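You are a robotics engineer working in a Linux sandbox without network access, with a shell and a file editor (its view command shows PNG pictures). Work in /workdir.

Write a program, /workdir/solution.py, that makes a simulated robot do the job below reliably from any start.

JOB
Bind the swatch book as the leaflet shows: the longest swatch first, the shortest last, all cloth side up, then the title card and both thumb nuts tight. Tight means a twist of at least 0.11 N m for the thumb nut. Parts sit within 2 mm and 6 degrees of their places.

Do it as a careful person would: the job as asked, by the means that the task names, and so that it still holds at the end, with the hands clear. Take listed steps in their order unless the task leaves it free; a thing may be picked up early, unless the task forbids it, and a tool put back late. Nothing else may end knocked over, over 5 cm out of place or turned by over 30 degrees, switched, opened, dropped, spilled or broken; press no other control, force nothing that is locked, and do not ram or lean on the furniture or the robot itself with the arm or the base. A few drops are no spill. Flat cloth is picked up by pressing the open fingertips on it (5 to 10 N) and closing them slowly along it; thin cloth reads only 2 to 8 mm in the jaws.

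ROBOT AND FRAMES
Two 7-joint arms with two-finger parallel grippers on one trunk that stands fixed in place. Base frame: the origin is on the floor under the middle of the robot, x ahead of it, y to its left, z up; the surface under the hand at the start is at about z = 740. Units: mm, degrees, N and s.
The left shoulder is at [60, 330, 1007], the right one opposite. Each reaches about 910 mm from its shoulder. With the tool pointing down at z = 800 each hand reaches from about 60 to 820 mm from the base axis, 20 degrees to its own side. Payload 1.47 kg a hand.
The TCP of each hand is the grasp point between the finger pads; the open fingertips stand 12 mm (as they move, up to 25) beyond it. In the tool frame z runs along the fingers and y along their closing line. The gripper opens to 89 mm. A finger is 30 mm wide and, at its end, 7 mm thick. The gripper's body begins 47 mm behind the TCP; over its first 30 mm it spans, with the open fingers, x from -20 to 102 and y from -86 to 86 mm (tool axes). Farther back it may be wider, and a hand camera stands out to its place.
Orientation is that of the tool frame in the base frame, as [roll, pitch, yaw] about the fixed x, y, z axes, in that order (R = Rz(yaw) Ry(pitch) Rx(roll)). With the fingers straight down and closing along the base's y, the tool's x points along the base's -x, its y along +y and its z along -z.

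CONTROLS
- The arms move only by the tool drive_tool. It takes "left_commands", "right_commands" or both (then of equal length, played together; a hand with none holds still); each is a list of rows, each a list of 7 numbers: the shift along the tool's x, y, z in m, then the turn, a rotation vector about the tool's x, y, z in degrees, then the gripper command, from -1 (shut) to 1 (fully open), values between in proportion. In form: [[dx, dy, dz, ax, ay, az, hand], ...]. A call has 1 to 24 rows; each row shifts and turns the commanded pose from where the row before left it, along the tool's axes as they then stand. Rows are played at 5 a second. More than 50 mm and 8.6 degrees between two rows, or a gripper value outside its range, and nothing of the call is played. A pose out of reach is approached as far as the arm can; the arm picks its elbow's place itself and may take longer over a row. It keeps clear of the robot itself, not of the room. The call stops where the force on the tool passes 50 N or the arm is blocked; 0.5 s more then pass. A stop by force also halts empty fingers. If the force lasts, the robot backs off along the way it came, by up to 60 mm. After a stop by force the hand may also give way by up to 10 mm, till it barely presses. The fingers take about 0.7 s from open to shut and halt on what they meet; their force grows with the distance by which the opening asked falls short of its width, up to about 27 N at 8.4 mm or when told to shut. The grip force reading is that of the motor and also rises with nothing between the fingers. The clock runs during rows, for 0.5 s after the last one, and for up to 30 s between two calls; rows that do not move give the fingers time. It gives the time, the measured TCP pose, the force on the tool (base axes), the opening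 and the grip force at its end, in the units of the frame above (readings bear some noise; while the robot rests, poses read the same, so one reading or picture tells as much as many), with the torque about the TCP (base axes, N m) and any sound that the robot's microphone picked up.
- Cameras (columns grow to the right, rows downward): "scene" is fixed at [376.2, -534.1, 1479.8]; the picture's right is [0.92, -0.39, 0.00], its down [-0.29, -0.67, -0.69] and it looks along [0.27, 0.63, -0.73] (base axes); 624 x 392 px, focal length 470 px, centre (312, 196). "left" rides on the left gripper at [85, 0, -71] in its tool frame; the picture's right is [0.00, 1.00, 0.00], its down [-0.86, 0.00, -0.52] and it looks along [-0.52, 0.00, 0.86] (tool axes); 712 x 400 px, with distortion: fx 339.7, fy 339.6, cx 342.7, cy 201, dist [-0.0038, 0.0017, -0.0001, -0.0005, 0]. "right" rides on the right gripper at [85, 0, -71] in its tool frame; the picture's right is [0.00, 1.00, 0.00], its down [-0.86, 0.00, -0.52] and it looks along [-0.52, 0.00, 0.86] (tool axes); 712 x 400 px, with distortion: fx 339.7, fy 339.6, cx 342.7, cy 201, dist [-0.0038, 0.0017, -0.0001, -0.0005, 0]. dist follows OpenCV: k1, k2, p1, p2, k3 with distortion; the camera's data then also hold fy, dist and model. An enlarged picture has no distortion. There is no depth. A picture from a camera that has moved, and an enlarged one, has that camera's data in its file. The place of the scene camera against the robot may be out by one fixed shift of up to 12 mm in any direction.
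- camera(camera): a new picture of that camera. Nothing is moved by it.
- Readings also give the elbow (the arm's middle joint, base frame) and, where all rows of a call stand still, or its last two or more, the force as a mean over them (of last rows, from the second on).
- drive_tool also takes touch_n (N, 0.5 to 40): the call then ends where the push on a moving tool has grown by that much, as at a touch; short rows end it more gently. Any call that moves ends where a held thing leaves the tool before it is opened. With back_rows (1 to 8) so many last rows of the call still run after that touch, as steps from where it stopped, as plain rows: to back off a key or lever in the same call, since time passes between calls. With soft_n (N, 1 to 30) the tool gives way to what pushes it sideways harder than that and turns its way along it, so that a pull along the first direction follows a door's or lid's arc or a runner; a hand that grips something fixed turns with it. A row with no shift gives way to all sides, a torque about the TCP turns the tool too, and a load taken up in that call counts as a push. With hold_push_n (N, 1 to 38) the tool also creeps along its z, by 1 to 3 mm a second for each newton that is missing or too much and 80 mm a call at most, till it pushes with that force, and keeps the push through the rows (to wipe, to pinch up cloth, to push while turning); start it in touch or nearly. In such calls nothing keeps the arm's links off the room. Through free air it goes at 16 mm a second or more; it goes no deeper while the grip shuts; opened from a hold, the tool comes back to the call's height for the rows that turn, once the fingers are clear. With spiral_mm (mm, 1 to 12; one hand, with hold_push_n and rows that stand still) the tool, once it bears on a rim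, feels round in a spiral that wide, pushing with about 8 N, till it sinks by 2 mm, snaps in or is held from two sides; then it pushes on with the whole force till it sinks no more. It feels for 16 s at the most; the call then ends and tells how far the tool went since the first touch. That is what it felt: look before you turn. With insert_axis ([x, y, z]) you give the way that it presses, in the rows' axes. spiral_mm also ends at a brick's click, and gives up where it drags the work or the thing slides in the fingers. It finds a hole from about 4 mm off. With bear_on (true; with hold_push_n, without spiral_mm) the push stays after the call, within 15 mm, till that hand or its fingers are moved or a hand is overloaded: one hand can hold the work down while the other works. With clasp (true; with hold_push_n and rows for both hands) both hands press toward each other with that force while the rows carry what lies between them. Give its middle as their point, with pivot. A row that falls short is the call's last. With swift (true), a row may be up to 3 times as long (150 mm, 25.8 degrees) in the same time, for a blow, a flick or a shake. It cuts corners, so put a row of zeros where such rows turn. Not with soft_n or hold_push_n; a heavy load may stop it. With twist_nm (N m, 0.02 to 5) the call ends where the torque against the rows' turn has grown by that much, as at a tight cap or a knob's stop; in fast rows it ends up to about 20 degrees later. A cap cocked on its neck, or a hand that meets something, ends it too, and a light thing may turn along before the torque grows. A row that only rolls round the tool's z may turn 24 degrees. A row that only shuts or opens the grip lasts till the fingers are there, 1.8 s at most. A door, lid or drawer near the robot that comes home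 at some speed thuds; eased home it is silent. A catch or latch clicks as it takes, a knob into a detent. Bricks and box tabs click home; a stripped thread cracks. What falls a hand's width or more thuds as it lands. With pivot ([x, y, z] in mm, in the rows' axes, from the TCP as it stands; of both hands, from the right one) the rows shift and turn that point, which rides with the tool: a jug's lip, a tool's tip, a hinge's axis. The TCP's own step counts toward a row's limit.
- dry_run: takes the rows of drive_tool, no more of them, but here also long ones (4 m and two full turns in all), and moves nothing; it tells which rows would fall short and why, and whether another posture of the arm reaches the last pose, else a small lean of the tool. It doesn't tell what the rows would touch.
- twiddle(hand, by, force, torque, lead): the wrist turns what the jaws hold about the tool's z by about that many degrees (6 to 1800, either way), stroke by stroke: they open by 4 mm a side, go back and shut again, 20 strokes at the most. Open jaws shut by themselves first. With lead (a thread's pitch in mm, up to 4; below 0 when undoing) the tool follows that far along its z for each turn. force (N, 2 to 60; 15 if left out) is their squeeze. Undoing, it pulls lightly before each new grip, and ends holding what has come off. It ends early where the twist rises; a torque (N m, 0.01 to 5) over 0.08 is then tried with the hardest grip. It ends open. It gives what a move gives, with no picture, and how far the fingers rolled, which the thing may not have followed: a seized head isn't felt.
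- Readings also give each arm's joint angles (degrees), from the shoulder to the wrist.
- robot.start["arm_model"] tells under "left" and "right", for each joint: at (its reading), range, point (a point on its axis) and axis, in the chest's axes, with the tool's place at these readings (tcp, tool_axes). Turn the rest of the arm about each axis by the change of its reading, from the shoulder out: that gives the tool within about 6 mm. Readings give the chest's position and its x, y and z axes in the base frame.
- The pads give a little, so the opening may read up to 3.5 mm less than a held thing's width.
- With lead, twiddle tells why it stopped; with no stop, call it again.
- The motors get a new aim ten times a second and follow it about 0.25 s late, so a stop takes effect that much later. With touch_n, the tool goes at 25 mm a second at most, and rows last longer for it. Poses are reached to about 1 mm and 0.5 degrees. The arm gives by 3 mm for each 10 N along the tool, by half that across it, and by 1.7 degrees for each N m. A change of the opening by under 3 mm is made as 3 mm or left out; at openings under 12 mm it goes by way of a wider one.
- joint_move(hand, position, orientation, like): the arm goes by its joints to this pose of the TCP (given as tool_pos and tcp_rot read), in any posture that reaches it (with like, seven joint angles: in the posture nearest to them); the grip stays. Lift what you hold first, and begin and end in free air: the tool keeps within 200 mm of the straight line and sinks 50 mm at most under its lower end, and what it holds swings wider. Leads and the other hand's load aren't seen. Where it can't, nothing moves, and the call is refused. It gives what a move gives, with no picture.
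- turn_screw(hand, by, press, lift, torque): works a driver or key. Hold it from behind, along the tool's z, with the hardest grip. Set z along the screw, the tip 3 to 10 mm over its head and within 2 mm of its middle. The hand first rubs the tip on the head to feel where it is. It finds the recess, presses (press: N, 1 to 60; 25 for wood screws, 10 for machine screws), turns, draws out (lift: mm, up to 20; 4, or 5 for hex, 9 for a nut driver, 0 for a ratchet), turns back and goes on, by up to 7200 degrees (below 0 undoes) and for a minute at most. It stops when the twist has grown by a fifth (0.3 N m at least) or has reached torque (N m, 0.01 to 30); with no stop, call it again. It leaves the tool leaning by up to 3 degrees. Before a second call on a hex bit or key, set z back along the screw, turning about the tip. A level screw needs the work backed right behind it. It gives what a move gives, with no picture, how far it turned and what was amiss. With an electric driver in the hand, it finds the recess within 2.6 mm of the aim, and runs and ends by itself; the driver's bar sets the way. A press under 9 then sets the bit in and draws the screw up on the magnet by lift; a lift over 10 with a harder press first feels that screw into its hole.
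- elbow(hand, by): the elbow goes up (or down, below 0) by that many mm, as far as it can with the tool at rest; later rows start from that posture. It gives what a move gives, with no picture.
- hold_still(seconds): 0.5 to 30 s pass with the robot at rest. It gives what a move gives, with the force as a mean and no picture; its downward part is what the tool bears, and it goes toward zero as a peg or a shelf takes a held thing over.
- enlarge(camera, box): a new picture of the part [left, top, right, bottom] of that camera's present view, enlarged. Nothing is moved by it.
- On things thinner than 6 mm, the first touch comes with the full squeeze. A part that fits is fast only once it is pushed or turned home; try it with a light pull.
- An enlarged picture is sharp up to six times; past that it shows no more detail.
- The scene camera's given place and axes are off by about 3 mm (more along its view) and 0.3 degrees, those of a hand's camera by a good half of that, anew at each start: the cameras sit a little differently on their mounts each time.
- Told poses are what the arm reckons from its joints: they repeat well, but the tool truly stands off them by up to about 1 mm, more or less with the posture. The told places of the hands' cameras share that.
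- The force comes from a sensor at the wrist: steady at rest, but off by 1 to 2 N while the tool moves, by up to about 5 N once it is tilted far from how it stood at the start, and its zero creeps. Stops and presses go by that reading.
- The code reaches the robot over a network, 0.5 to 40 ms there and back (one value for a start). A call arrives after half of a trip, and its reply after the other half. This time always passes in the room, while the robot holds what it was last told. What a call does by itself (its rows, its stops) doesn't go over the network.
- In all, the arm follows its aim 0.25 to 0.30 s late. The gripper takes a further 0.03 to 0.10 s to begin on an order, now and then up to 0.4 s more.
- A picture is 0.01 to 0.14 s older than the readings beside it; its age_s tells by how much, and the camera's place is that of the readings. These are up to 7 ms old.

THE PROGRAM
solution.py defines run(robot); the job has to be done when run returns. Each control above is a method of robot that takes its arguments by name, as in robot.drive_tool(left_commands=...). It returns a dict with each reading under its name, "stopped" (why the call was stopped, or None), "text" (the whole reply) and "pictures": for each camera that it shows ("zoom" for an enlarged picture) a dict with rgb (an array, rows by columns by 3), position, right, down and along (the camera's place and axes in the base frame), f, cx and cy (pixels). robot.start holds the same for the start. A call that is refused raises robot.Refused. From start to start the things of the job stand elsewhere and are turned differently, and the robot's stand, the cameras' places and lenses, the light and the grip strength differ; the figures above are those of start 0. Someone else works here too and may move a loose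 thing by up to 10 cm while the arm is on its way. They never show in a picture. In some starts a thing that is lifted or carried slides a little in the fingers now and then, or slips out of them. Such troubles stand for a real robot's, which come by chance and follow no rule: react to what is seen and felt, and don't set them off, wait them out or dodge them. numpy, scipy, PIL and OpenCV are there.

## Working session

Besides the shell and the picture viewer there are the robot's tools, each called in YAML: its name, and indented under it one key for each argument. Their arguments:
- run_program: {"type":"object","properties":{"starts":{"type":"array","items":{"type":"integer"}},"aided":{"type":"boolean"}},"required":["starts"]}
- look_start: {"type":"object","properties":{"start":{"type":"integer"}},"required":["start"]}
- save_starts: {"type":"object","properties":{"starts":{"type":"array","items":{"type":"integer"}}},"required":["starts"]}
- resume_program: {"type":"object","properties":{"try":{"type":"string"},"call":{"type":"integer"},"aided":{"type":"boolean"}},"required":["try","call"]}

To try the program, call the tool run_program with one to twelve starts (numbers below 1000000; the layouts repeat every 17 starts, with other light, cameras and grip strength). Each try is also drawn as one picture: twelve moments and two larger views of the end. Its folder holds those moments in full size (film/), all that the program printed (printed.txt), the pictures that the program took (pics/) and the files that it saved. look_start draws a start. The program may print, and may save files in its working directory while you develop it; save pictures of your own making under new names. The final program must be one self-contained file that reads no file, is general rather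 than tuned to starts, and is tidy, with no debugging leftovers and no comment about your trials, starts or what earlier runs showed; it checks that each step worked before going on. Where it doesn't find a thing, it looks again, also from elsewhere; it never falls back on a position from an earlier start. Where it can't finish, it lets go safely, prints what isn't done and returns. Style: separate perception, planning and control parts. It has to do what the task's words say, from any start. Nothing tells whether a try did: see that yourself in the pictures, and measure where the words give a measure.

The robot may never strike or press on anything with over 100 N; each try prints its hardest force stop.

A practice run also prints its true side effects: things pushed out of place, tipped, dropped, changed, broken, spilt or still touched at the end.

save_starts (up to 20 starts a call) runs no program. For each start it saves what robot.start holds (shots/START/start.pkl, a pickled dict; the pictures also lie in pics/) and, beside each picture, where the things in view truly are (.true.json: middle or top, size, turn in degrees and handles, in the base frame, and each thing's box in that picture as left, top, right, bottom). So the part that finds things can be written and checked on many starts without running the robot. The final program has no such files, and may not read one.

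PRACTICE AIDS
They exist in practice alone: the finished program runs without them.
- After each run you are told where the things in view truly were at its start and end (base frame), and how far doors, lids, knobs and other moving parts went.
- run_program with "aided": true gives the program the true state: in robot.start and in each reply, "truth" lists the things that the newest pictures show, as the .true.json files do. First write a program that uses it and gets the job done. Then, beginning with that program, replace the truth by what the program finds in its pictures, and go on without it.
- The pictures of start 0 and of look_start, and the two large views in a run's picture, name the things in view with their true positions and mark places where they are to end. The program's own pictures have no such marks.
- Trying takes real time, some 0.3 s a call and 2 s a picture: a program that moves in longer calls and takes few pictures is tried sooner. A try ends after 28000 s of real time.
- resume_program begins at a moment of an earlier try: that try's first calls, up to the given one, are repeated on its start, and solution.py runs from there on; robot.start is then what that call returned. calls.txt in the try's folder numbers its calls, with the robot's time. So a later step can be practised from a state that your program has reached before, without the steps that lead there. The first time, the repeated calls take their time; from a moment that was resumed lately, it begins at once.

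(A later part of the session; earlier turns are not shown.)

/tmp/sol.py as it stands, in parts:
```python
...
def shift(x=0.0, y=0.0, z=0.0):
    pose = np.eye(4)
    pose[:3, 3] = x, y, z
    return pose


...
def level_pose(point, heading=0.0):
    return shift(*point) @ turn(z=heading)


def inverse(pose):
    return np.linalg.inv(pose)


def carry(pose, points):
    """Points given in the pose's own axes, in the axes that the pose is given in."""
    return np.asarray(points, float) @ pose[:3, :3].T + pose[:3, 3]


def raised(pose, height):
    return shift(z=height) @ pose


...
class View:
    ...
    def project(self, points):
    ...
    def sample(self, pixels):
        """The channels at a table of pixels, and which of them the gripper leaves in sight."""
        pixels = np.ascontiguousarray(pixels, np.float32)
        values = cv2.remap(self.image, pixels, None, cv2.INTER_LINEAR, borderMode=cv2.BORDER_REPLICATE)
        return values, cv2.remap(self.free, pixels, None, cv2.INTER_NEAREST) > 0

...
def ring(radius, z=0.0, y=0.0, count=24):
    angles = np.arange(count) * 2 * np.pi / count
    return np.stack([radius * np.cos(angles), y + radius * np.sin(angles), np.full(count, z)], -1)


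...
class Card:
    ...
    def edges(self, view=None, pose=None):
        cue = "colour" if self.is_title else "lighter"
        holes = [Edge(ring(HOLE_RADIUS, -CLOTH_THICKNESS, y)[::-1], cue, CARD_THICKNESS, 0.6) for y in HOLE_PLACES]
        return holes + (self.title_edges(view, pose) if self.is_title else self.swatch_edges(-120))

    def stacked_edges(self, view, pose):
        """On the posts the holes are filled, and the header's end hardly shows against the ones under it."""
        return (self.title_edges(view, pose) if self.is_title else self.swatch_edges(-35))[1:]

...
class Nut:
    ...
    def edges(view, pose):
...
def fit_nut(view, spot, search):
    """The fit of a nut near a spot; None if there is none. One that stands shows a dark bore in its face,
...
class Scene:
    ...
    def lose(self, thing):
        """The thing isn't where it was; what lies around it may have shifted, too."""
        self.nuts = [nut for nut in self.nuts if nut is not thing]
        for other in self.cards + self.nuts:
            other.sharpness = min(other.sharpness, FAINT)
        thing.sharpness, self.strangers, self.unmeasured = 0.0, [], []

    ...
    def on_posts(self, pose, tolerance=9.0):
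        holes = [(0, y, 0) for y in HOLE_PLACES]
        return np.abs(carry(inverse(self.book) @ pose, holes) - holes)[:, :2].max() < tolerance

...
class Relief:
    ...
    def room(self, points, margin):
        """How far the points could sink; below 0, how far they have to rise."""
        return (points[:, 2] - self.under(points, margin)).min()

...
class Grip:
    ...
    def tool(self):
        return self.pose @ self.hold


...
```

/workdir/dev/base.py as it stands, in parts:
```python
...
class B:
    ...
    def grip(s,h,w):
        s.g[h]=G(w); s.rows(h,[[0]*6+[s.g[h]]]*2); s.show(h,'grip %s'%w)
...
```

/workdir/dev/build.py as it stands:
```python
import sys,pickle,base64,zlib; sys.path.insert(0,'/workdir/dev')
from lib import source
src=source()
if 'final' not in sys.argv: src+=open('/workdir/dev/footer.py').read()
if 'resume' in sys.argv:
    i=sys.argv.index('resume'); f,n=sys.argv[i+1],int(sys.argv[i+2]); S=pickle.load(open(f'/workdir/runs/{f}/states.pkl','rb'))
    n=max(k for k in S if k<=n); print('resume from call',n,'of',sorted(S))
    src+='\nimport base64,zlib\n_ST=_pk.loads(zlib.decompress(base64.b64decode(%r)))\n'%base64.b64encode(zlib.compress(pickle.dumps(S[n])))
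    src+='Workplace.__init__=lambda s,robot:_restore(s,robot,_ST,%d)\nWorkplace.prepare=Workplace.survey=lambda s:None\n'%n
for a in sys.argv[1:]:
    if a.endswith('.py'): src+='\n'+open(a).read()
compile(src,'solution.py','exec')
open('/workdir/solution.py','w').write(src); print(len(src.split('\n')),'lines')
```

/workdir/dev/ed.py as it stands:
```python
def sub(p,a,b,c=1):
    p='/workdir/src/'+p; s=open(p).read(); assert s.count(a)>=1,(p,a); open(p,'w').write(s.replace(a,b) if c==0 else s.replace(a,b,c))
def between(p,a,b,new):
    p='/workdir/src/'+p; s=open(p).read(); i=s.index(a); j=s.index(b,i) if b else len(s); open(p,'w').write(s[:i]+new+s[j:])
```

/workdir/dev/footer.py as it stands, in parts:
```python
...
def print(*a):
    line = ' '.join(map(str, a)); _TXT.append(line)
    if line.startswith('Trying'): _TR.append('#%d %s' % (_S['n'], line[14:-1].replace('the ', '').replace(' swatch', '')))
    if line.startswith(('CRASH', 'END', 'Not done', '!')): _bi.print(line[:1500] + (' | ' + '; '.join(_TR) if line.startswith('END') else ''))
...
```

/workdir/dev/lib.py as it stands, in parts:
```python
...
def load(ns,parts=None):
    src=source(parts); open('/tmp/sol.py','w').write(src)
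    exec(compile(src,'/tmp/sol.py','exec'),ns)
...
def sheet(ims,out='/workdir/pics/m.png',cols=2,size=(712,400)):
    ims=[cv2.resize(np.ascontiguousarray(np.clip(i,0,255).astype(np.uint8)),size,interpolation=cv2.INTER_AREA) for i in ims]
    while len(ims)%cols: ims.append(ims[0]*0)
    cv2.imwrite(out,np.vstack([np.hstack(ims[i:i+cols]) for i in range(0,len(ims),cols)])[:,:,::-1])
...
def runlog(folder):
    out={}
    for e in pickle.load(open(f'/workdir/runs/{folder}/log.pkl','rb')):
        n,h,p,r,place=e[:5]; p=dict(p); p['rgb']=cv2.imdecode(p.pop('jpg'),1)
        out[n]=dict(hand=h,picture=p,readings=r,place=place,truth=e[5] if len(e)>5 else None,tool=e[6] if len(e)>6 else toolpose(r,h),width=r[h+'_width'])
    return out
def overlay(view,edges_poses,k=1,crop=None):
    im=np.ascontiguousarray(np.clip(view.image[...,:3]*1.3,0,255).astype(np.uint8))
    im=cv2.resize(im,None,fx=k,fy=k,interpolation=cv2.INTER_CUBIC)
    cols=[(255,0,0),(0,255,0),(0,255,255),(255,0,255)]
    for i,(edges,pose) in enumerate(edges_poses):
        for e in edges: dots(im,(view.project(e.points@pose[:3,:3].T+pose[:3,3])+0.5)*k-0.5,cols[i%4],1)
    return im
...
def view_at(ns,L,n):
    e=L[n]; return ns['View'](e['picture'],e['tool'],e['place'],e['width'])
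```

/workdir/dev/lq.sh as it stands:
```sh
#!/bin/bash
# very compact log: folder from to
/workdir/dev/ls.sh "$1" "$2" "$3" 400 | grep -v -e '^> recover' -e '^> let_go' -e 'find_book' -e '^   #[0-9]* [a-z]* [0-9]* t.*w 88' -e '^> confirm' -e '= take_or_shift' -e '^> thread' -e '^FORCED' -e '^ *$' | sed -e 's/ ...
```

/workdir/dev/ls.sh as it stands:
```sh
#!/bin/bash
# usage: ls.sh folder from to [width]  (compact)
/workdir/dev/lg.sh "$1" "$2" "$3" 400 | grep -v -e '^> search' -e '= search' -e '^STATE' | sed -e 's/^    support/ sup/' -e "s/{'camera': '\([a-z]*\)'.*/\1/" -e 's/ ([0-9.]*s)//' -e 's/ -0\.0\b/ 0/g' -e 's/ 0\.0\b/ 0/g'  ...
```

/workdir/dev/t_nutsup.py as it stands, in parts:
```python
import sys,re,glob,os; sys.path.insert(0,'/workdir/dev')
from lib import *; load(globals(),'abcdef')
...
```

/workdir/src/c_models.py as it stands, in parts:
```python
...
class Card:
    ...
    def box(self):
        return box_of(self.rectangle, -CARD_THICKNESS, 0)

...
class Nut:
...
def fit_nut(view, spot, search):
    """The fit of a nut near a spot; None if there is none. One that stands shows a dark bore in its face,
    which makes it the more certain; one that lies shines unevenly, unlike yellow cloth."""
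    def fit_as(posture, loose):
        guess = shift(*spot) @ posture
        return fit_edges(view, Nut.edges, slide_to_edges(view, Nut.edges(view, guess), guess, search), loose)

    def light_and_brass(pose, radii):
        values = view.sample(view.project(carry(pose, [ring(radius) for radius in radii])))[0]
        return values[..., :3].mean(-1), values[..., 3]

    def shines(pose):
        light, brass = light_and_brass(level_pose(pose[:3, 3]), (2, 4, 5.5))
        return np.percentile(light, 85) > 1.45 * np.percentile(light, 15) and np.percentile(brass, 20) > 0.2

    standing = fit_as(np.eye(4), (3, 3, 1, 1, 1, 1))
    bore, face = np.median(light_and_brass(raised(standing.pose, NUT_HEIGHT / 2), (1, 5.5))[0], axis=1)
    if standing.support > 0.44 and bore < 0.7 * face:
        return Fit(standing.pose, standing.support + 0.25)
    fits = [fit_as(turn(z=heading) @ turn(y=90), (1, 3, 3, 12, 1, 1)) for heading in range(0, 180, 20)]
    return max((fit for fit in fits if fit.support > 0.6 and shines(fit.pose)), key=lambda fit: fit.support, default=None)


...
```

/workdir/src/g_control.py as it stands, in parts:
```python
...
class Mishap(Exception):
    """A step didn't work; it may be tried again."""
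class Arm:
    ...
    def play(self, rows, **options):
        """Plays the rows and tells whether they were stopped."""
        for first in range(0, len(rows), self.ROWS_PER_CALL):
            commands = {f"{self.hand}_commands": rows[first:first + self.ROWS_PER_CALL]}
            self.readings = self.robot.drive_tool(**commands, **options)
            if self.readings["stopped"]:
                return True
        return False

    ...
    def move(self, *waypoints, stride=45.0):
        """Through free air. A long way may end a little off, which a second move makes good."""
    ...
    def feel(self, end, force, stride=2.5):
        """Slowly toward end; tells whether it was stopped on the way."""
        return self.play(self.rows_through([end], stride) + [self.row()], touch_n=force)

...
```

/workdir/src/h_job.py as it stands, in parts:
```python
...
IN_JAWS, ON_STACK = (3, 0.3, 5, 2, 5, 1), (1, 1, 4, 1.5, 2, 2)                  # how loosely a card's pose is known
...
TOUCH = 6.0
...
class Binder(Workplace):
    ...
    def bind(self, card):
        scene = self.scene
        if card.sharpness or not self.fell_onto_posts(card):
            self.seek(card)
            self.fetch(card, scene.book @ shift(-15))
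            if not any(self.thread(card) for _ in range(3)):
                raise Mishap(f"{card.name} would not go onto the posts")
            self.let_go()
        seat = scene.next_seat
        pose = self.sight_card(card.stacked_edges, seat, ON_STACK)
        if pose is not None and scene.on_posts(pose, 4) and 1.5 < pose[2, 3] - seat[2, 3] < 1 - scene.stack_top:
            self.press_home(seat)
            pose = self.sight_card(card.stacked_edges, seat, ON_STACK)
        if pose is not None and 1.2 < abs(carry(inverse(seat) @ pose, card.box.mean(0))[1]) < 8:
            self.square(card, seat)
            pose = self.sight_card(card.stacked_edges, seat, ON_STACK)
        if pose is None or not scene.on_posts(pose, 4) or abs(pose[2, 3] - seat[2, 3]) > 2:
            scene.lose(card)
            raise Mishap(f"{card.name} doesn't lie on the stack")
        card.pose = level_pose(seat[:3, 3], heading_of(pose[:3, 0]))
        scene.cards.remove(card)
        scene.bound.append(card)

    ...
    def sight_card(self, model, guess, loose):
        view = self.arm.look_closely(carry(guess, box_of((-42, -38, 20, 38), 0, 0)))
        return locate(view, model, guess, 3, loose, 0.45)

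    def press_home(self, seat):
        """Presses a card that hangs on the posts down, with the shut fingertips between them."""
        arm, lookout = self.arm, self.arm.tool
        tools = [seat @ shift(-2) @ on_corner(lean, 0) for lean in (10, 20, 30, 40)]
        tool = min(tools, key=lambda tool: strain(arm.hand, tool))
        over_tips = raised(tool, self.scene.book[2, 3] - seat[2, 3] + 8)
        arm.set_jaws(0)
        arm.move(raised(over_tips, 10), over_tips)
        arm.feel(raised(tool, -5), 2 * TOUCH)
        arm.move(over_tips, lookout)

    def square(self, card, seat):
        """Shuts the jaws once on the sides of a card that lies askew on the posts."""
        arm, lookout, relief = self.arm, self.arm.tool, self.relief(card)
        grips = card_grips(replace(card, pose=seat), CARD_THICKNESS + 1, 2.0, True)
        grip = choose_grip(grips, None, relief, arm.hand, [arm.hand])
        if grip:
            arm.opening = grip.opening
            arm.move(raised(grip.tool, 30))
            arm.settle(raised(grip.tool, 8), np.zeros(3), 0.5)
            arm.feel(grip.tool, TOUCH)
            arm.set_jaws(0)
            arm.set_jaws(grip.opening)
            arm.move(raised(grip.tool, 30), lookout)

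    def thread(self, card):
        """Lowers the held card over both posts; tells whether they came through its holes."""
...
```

```bash
cd /workdir && dev/lq.sh 024_start43 176 196 170; echo ------; dev/lq.sh 024_start19 196 214 170; echo ------; dev/lq.sh 024_start23 226 260 170; grep -h -A1 'confirm Nut' runs/024_start19/log.txt runs/024_start23/log.txt | cut -c1-150
```

```text
#176 L 2 [738.0 235.8 815.6] [179.7 -18.0 -0.4] F [-0.1 -0.1 0.3] w 58.0  
#177 L feel12 [737.7 235.7 805.0] [-179.8 -18.1 -0.6] F [0.0 0 0.7] w 58.0  
#178 pic   = loc 3 -> <764.0 235.3 786.9|0.5 0.3 -0.7> sup 0.97
  = thread  -> True
#179 L 2 [737.8 235.6 805.3] [-179.8 -18.1 -0.6] F [0.0 -0.2 0.7] w 72.0  
#180 L 2 [738.3 235.0 846.5] [-179.8 -18.2 -0.6] F [0.1 0.1 0.8] w 72.0  
#181 pic   = loc 3 -> <765.5 234.7 786.5|-0.1 0.1 0> sup 1.00
> press_home <764.4 235.1 782.2|0.0 0 -0.7>
#182 L 2 [738.1 235.0 846.0] [-179.8 -18.0 -0.6] F [-0.1 -0.1 0.5] w 0  
#183 L 3 [773.2 235.7 825.0] [-180.0 -10.0 -0.6] F [0.1 0.2 0.6] w 0  
#184 L feel12 [773.9 234.5 808.2] [-180.0 -10.2 -0.5] F [-0.8 0 4.7] w 0  
#185 L 4 [737.7 235.9 842.8] [-179.6 -17.9 -1.0] F [-0.4 0.1 0.5] w 0  
#186 pic   = loc 3 -> <765.3 234.8 786.1|-0.1 -0.1 0.1> sup 1.00
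Trying again: the title card doesn't lie on the stack.
#188 pic   = loc 5 -> <765.7 235.0 789.8|-0.0 -0.1 0> sup 0.99
> bind Card(52 <764.0 235.3 786.8|0.2 -0.1 -0.9>)
#190 pic   = loc 3 -> <764.0 235.0 783.9|-0.0 -0.2 0> sup 1.00
#191 pic   = loc 3 -> <764.0 235.0 783.9|-0.1 -0.2 0.1> sup 1.00
> press_home <764.4 235.1 782.2|0.0 0 -0.7>
#192 L 2 [727.3 234.4 826.0] [-179.9 -10.2 -0.4] F [0.0 0.1 0.3] w 0  
#193 L 4 [772.5 235.5 824.9] [-179.9 -10.2 -0.4] F [0.1 -0.2 0.4] w 0  
#194 L feel12 [773.6 234.5 808.2] [179.7 -9.9 -0.8] F [-1.9 0.4 5.6] w 0  
#195 L 4 [726.4 234.1 821.8] [-179.9 -10.2 -0.4] F [0.2 -0.2 0.5] w 0  
#196 L 2 [727.7 234.8 826.0] [-179.9 -10.2 -0.4] F [0.0 -0.4 0.4] w 0  
------
#196 R feel6 [670.0 -287.9 777.7] [180.0 0.1 -0.3] F [0.2 -0.5 0.5] w 30.7  
#197 R 2 [670.0 -287.8 777.8] [180.0 0.1 -0.3] F [0.3 -0.2 0.8] w 16.6  
> put_down <575.0 -115.1 756.2|0.0 0 0.1>
#198 R 9 [574.5 -115.4 791.5] [-180.0 -0.2 0.4] F [0.2 0 0.5] w 16.6  
#199 R feel3 [575.5 -115.6 778.1] [-180.0 -0.1 -0.1] F [0.0 -0.1 0.6] w 16.6 STOP row 7 
#200 R 2 [575.5 -115.6 778.1] [-180.0 -0.1 -0.1] F [0.1 0.1 0.3] w 30.7  
#201 R 2 [575.9 -115.8 817.9] [-180.0 -0.1 -0.1] F [0.5 -0.1 0] w 30.7  
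> take Nut(
#203 L 20 [574.9 -114.3 831.6] [-179.9 0 -39.8] F [-0.3 0.1 -0.2] w 89.0  
#204 pic   = fit_nut None
Trying again: a thumb nut is no longer where it was.
#205 L 8 [572.6 135.1 955.4] [179.8 -19.8 -0.1] F [-1.1 1.3 0.5] w 89.0  
#206 pic   = loc 5 -> <666.5 134.1 790.7|0.0 0 0.1> sup 0.94
> close -18.00
> take Nut(
#207 L 8 [561.4 -83.4 832.7] [-179.9 0.1 0.1] F [-0.1 0.1 0.6] w 89.0  
#208 pic   = fit_nut None
Trying again: a thumb nut is no longer where it was.
#209 L 8 [572.2 135.8 955.7] [180.0 -20.1 0] F [-0.9 1.7 0.2] w 89.0  
#210 pic   = loc 5 -> <666.3 133.8 790.7|0.0 0 0.1> sup 0.94
> close -18.00
> take Nut(
#211 L 6 [541.2 -33.1 831.7] [-179.9 0.1 0] F [-0.3 0.2 0] w 89.0  
#212 pic   = fit_nut Fit(<541.1 -32.0 755.8|0.1 0 0> 1.19)
  = settled <541.2 -32.0 756.0|-0.0 0 0>
> pick_up Nut(<541.2 -32.0 756.0|-0.0 0 0> Linf) Grip(left tool<541.2 -32.0 778.2|180.0 0 0> d10.0 o31 c0.0 goal<664.5 117.0 797.7|0.0 0 0.1>)
#213 L 3 [541.9 -32.1 791.7] [180.0 0 0] F [-0.1 0.2 0.3] w 30.7  
#214 L feel6 [540.9 -31.5 779.1] [180.0 0 0] F [0.0 0.2 0.4] w 30.7  
------
#226 pic   = fit_nut Fit(<574.3 -140.4 755.6|-0.1 -0.2 0> 1.05)
  = settled <574.5 -140.6 756.0|0.0 0 0>
> pick_up Nut(<574.5 -140.6 756.0|0.0 0 0> Linf) Grip(left tool<574.5 -140.6 778.1|180.0 0 -40.0> d10.0 o31 c1.7 goal<663.8 67.1 797.5|0.0 0 0.2>)
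#227 L 3 [574.5 -141.5 792.1] [179.8 -0.2 -40.0] F [0.1 0.5 0.4] w 30.8  
#228 L feel6 [574.4 -140.5 777.2] [179.8 -0.2 -40.0] F [-0.4 0.6 0] w 30.8  
#229 L 2 [574.5 -140.6 778.8] [179.8 0.3 -40.0] F [-0.5 1.2 1.9] w 16.8  
#230 L 2 [574.0 -139.9 785.6] [179.7 0.3 -40.0] F [-0.3 0.7 -0.6] w 16.8  
> set_on_post Nut(<574.5 -140.6 756.0|0.0 0 0> Linf) -18.00
#231 L 10 [612.7 -19.3 803.0] [-179.9 0 -16.7] F [-0.4 0.8 -0.3] w 0 STOP row 6 (left hand): the held thing left the tool
Trying again: the L hand lost its load.
#232 L 2 [612.7 -19.6 803.2] [-179.9 0 -16.7] F [-0.4 0.4 -0.4] w 30.8  
#233 L 2 [613.1 -19.6 843.5] [-179.9 0 -16.7] F [-0.2 0.6 -0.3] w 30.8  
#235 pic   = loc 5 -> <665.9 84.7 790.4|-0.0 -0.1 0.1> sup 0.94
> close -18.00
#237 pic > take Nut(
#240 pic   = fit_nut None
Trying again: a thumb nut is no longer where it was.
#242 pic   = loc 5 -> <665.6 85.4 790.5|-0.0 -0.1 0.1> sup 1.00
> close -18.00
> take Nut(
#244 pic   = fit_nut Fit(<591.6 -91.4 756.2|1.9 89.6 78.1> 0.86)
  = settled <591.8 -90.6 757.4|1.9 89.6 78.1>
> pick_up Nut(<591.8 -90.6 757.4|1.9 89.6 78.1> Linf) Grip(right tool<594.1 -80.9 775.1|180.0 0 76.2> d16.0 o31 c0.2 goal<594.5 -90.1 759.0|0.0 28.0 90.2>)
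#245 R 3 [594.0 -80.9 793.3] [179.9 0 76.0] F [-0.1 -0.2 -0.3] w 31.6  
#246 R feel6 [594.1 -80.3 775.4] [-180.0 0 76.6] F [-0.2 -0.1 -0.1] w 31.6  
#247 R 2 [594.1 -80.3 775.3] [-180.0 0 76.6] F [-0.1 0 -0.1] w 15.6  
> put_down <594.5 -90.1 759.0|0.0 28.0 90.2>
#248 R 11 [594.7 -101.2 790.7] [-179.6 -62.2 89.6] F [-0.2 0.1 0.1] w 15.6  
#249 R feel3 [594.6 -101.3 777.0] [179.5 -61.9 90.8] F [-0.4 0.1 0.7] w 15.6 STOP row 8 
#250 R 2 [594.6 -101.3 777.0] [179.5 -61.9 90.8] F [-0.2 0.1 0.5] w 30.8  
#251 R 2 [594.6 -101.0 817.8] [179.5 -61.9 90.8] F [-0.5 0.1 0.1] w 30.8  
> take Nut(
#254 pic   = fit_nut None
Trying again: a thumb nut is no longer where it was.
#256 pic   = loc 5 -> <665.9 84.8 790.4|-0.0 -0.1 0.2> sup 0.94
> close -18.00
> take Nut(
#258 pic   = fit_nut Fit(<576.9 -178.5 756.1|0.1 -0.2 0> 1.06)
  = settled <576.8 -178.5 755.9|-0.0 0 0>
> pick_up Nut(<576.8 -178.5 755.9|-0.0 0 0> Linf) Grip(left tool<577.2 -180.4 779.1|180.0 -15.0 -80.0> d12.0 o31 c1.0 goal<574.7 -140.2 756.0|0.0 0 -44.8>)
#260 L 3 [576.4 -180.8 794.1] [-180.0 -15.1 -80.0] F [-0.5 1.0 -0.3] w 30.8  
> confirm Nut(<669.40 -287.87 756.05|-0.0 -0.1 0.0> L1.15) .
  = fit_nut Fit(<669.79 -288.10 756.32|0.0 -0.0 -0.0> 0.99)
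--
> confirm Nut(<575.05 -115.13 756.25|0.0 0.0 0.0> Linf) .
  = fit_nut None
--
> confirm Nut(<561.85 -82.84 756.05|-0.0 -0.1 0.0> L1.15) .
  = fit_nut None
--
> confirm Nut(<541.44 -32.10 756.05|0.0 -0.2 -0.0> L1.13) .
  = fit_nut Fit(<541.11 -32.02 755.88|0.1 0.0 -0.0> 1.19)
--
> confirm Nut(<587.45 -294.46 756.05|0.0 -0.0 0.0> L1.23) .
  = fit_nut Fit(<587.34 -294.42 756.36|-0.2 0.1 -0.0> 1.13)
--
> confirm Nut(<475.06 -215.36 756.25|0.0 0.0 0.0> Linf) .
  = fit_nut Fit(<474.73 -215.71 755.97|-0.0 -0.2 -0.0> 1.01)
--
> confirm Nut(<742.52 -262.50 755.83|-0.0 -0.0 -0.0> L1.09) .
  = fit_nut Fit(<742.30 -262.53 755.46|-0.1 0.1 0.0> 1.15)
--
> confirm Nut(<659.46 -200.42 755.83|-0.2 -0.1 0.0> L0.90) .
  = fit_nut Fit(<659.53 -201.35 755.97|-0.0 -0.1 -0.0> 1.14)
--
> confirm Nut(<574.71 -140.20 756.03|0.0 0.0 0.0> Linf) .
  = fit_nut Fit(<574.37 -140.46 755.62|-0.1 -0.2 -0.0> 1.05)
--
> confirm Nut(<592.37 -90.90 755.83|172.1 89.9 -16.6> L0.98) .
  = fit_nut None
--
> confirm Nut(<591.14 -91.82 755.83|18.4 89.8 100.1> L0.71) .
  = fit_nut Fit(<591.68 -91.43 756.26|1.9 89.6 78.1> 0.86)
--
> confirm Nut(<594.50 -90.12 759.03|0.0 0.0 0.0> Linf) .
  = fit_nut None
--
> confirm Nut(<577.87 -175.62 755.83|-0.1 0.0 -0.0> L1.14) .
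  = fit_nut Fit(<576.96 -178.53 756.13|0.1 -0.2 -0.0> 1.06)
--
> confirm Nut(<574.71 -140.20 756.03|0.0 0.0 0.0> Linf) .
  = fit_nut Fit(<574.35 -140.12 756.38|0.0 -0.0 0.0> 1.13)
--
> confirm Nut(<664.78 -328.23 755.83|0.3 0.1 0.0> L1.11) .
  = fit_nut Fit(<664.98 -328.27 756.67|-0.2 -0.2 -0.0> 1.12)
--
> confirm Nut(<574.54 -140.23 756.03|0.0 0.0 0.0> Linf) .
  = fit_nut Fit(<574.72 -140.77 755.39|-0.2 -0.3 0.0> 1.01)
```

View /workdir/runs/024_start23/film.png

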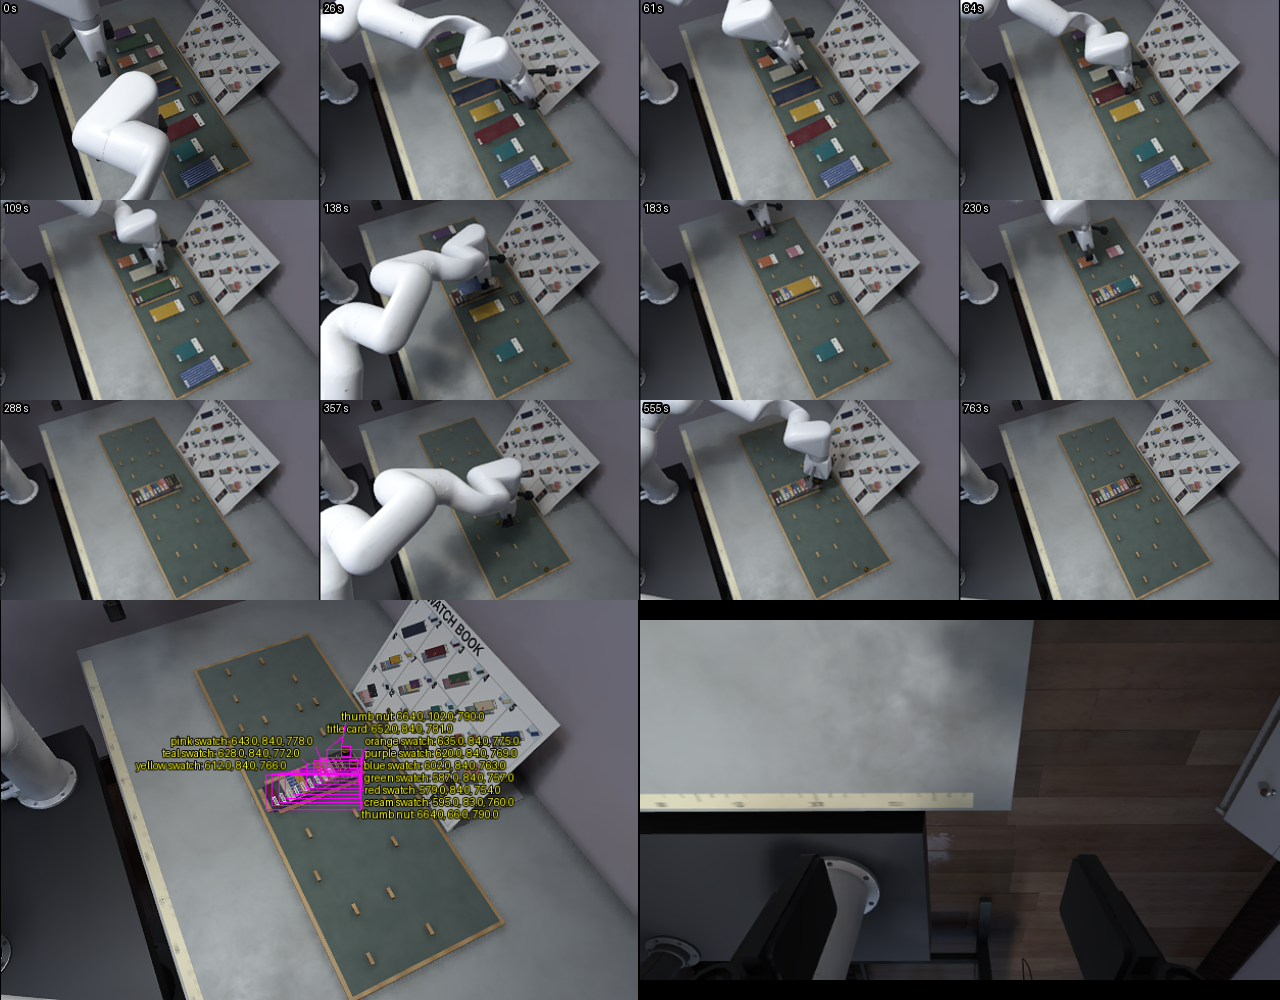

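```bash
cd /workdir && cat > /tmp/t.py <<'E'
import sys,re,glob,os; sys.path.insert(0,'/workdir/dev')
from lib import *; load(globals(),'abcdef')
_f=fit_edges; F=[]
def fit_edges(*a,**k):
    r=_f(*a,**k); F.append(r); return r
ims=[]
L=runlog('024_start23'); v=view_at(globals(),L,240); spot=np.array((592.37,-90.9,755.83)); print(fit_nut(v,spot,9)); print(np.array([f.support for f in F]))
for f in sorted(F,key=lambda f:-f.support)[:3]:
    p=f.pose; a=v.sample(v.project(carry(level_pose(p[:3,3]),[ring(r) for r in (2,4,5.5)])))[0]; print(f.support,np.percentile(a[...,:3].mean(-1),[15,85]),np.percentile(a[...,3],20))
    k=8; im=overlay(v,[(Nut.edges(v,p),p)],k); c=(v.project(p[:3,3])*k).astype(int); ims.append(im[c[1]-200:c[1]+200,c[0]-356:c[0]+356])
L=runlog('024_start43'); c=Card(52)
for n,p in ((181,shift(765.5,234.7,786.5)),(191,shift(764,235,783.9))):
    v=view_at(globals(),L,n); ims.append(overlay(v,[(c.stacked_edges(v,p),p)],1))
sheet(ims,cols=3,size=(640,360))
E
python /tmp/t.py
```

```text
None
[0.33 0.46 0.39 0.27 0.48 0.56 0.58 0.44 0.43 0.39]
0.5833333333333334 [49.83 88.23] 0.5281409
0.5625 [49.77 86.48] 0.527083
0.4791666666666667 [48.43 83.59] 0.5292958
```

View /workdir/pics/m.png

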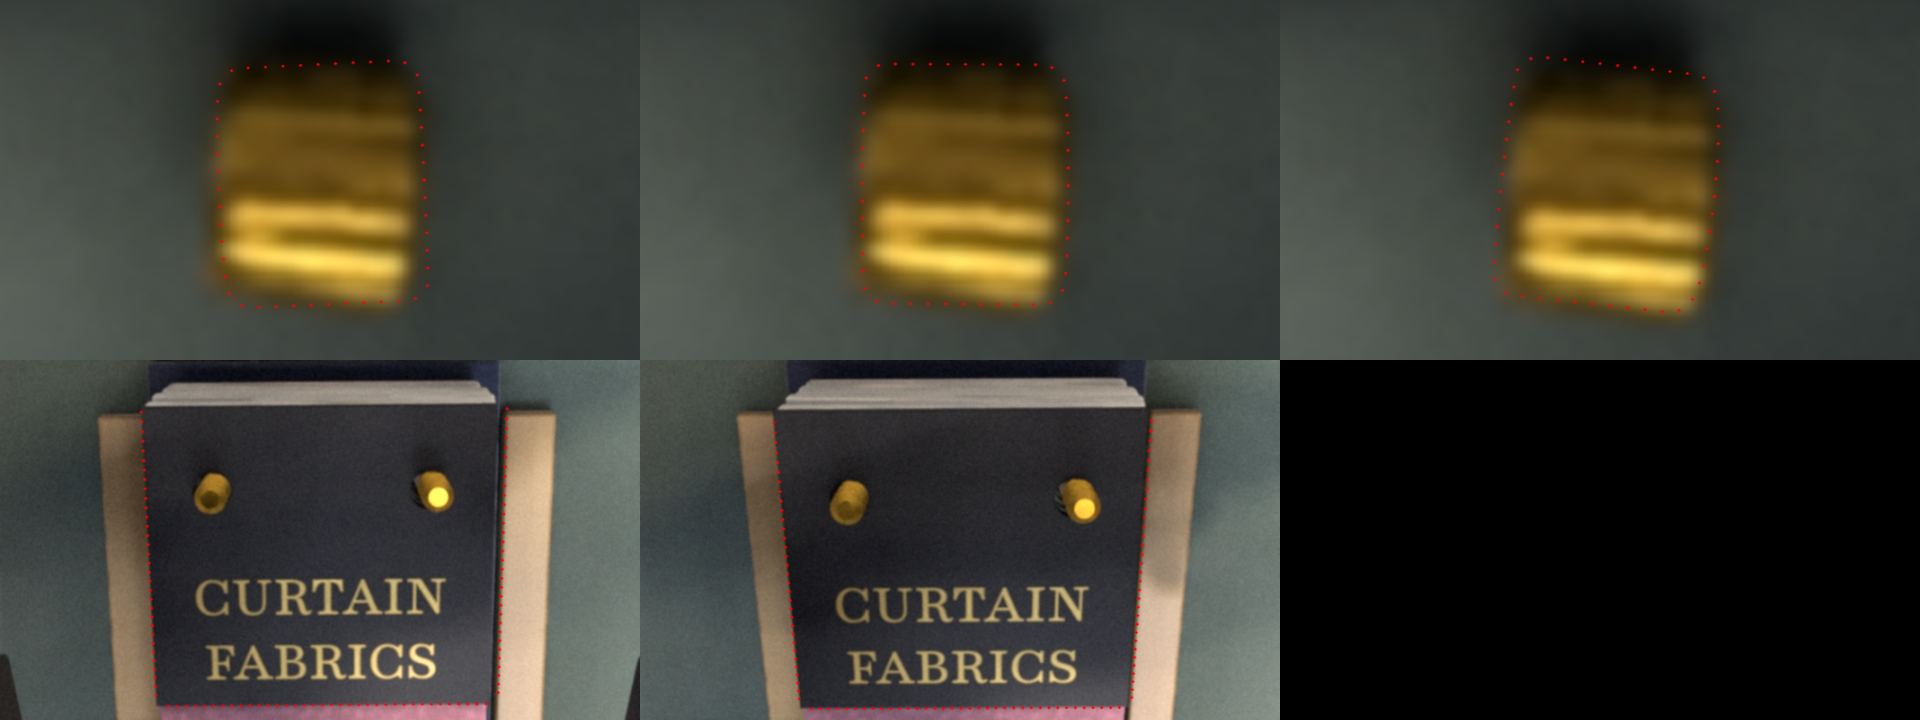

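```bash
cd /workdir && python - <<'E'
import sys; sys.path.insert(0,'dev')
from ed import *
sub('c_models.py','''    return max((fit for fit in fits if fit.support > 0.6 and shines(fit.pose)), key=lambda fit: fit.support, default=None)
''','''    fits = [fit for fit in fits if fit.support > 0.5 and shines(fit.pose)]
    return max(fits, key=lambda fit: fit.support, default=None)
''')
between('h_job.py','''        seat = scene.next_seat
        pose = self.sight_card(card.stacked_edges, seat, ON_STACK)
''','''        card.pose = level_pose(seat''','''        seat = scene.next_seat
        pose = self.sight_card(card.stacked_edges, seat, ON_STACK)
        threaded = pose is not None and scene.on_posts(pose, 4) and pose[2, 3] < scene.book[2, 3] + 1
        if not threaded or (abs(pose[2, 3] - seat[2, 3]) > 1.5 and not self.press_home(seat)):
            scene.lose(card)
            raise Mishap(f"{card.name} doesn't lie on the stack")
        if abs(carry(inverse(seat) @ pose, card.box.mean(0))[1]) > 1.2 and self.square(card, seat):
            pose = self.sight_card(card.stacked_edges, seat, ON_STACK)
        if pose is None or not scene.on_posts(pose, 4):
            scene.lose(card)
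            raise Mishap(f"{card.name} has left the posts")
''')
sub('h_job.py','''        """Presses a card that hangs on the posts down, with the shut fingertips between them."""''',
'''        """Presses on the top card with the shut fingertips, between the posts; tells whether it is at its seat."""''')
sub('h_job.py','''        arm.feel(raised(tool, -5), 2 * TOUCH)
        arm.move(over_tips, lookout)
''','''        arm.feel(raised(tool, -6), 2 * TOUCH)
        miss = arm.tool[2, 3] - tool[2, 3]
        arm.move(over_tips, lookout)
        return -2.3 < miss < 1.5
''')
sub('h_job.py','''        """Shuts the jaws once on the sides of a card that lies askew on the posts."""''',
'''        """Shuts the jaws once on the sides of a card that lies askew on the posts; tells whether there was room."""''')
sub('h_job.py','''            arm.move(raised(grip.tool, 30), lookout)
''','''            arm.move(raised(grip.tool, 30), lookout)
        return grip is not None
''')
E
grep -h -A4 '^> press_home' runs/02[0-4]*/log.txt | grep -e press_home -e touch_n | cut -c1-170 | sed 's/drive_tool//' | head -40; grep -c '^> square' runs/02[34]*/log.txt
```

```text
> press_home <664.23 135.37 782.86|0.0 0.0 0.2>
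   #174  left {'touch_n': 12.0} t231.5 [672.8, 135.7, 808.5] [179.9, -10.1, 0.3] F [-2.8, 0.4, 6.3] w 0.0 q6 [42.7, 1.7]  
> press_home <665.05 185.28 783.61|0.0 0.0 0.3>
   #192  left {'touch_n': 12.0} t244.1 [673.8, 184.7, 809.0] [179.8, -9.8, 0.3] F [-0.8, -0.1, 4.4] w 0.0 q6 [38.4, 5.7]  
> press_home <664.28 183.58 781.49|0.0 0.0 0.0>
   #460  left {'touch_n': 12.0} t680.4 [672.6, 183.8, 807.3] [179.8, -9.9, 0.1] F [-3.4, 0.3, 6.2] w 0.0 q6 [37.1, 16.1]  
> press_home <664.16 83.33 758.36|0.0 0.0 -0.1>
   #99  left {'touch_n': 12.0} t153.3 [673.5, 82.4, 785.0] [179.9, -9.9, -0.2] F [-2.7, 1.1, 5.6] w 0.0 q6 [40.5, 14.7]  
> press_home <664.49 134.57 767.75|0.0 0.0 0.2>
   #106  right {'touch_n': 12.0} t158.5 [663.3, 136.0, 795.8] [-179.6, -30.4, -0.1] F [-1.8, -0.7, 5.8] w 0.0 q6 [32.9, 39.8]  
> press_home <664.47 135.08 782.75|0.0 0.0 0.1>
   #188  left {'touch_n': 12.0} t259.9 [673.9, 134.2, 808.2] [-180.0, -9.9, -0.3] F [-2.1, 0.5, 5.7] w 0.0 q6 [44.1, -0.2]  
> press_home <663.38 84.19 764.53|0.0 0.0 -0.0>
   #99  right {'touch_n': 12.0} t152.6 [668.2, 84.4, 792.5] [180.0, -20.2, 0.0] F [-2.2, -1.0, 6.4] w 0.0 q6 [41.2, 29.5]  
> press_home <663.78 85.17 782.53|0.0 0.0 0.2>
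   #198  left {'touch_n': 12.0} t282.5 [672.7, 84.9, 808.1] [-179.9, -10.1, -0.2] F [-2.4, 1.5, 5.3] w 0.0 q6 [43.4, 11.6]  
> press_home <764.42 235.11 782.27|0.0 0.0 -0.7>
   #184  left {'touch_n': 12.0} t239.7 [773.9, 234.5, 808.2] [-180.0, -10.2, -0.5] F [-0.8, 0.0, 4.7] w 0.0 q6 [50.2, 8.5]  
> press_home <764.42 235.11 782.27|0.0 0.0 -0.7>
   #194  left {'touch_n': 12.0} t250.7 [773.6, 234.5, 808.2] [179.7, -9.9, -0.8] F [-1.9, 0.4, 5.6] w 0.0 q6 [50.6, 7.9]  
> press_home <664.03 135.05 776.00|0.0 0.0 0.2>
   #148  left {'touch_n': 12.0} t202.8 [673.1, 134.7, 802.0] [-179.9, -10.1, 0.2] F [-3.0, 0.1, 6.3] w 0.0 q6 [42.7, 0.9]  
> press_home <663.59 184.05 781.44|0.0 0.0 0.1>
   #175  left {'touch_n': 12.0} t230.5 [673.1, 183.6, 807.3] [180.0, -10.0, 0.0] F [-2.5, 0.6, 6.2] w 0.0 q6 [37.5, 8.4]  
runs/023_start25/log.txt:1
runs/023_start26/log.txt:0
runs/023_start29/log.txt:0
runs/023_start31/log.txt:0
runs/024_start19/log.txt:1
runs/024_start22/log.txt:1
runs/024_start23/log.txt:0
runs/024_start32/log.txt:1
runs/024_start33/log.txt:1
runs/024_start43/log.txt:0
runs/024_start46/log.txt:1
runs/024_start47/log.txt:1
```

```bash
cd /workdir && sed -i 's/return -2.3 < miss < 1.5/return -2.4 < miss < 1.2/' src/h_job.py && sed -i 's/^_P_CARD, _P_NUT, _NUTS = .*/_P_CARD, _P_NUT, _NUTS = 0.4, 0.5, True/' dev/x_drop.py && cp -r src /tmp/src_024 && python dev/build.py dev/x_drop.py
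```

```text
2067 lines
```

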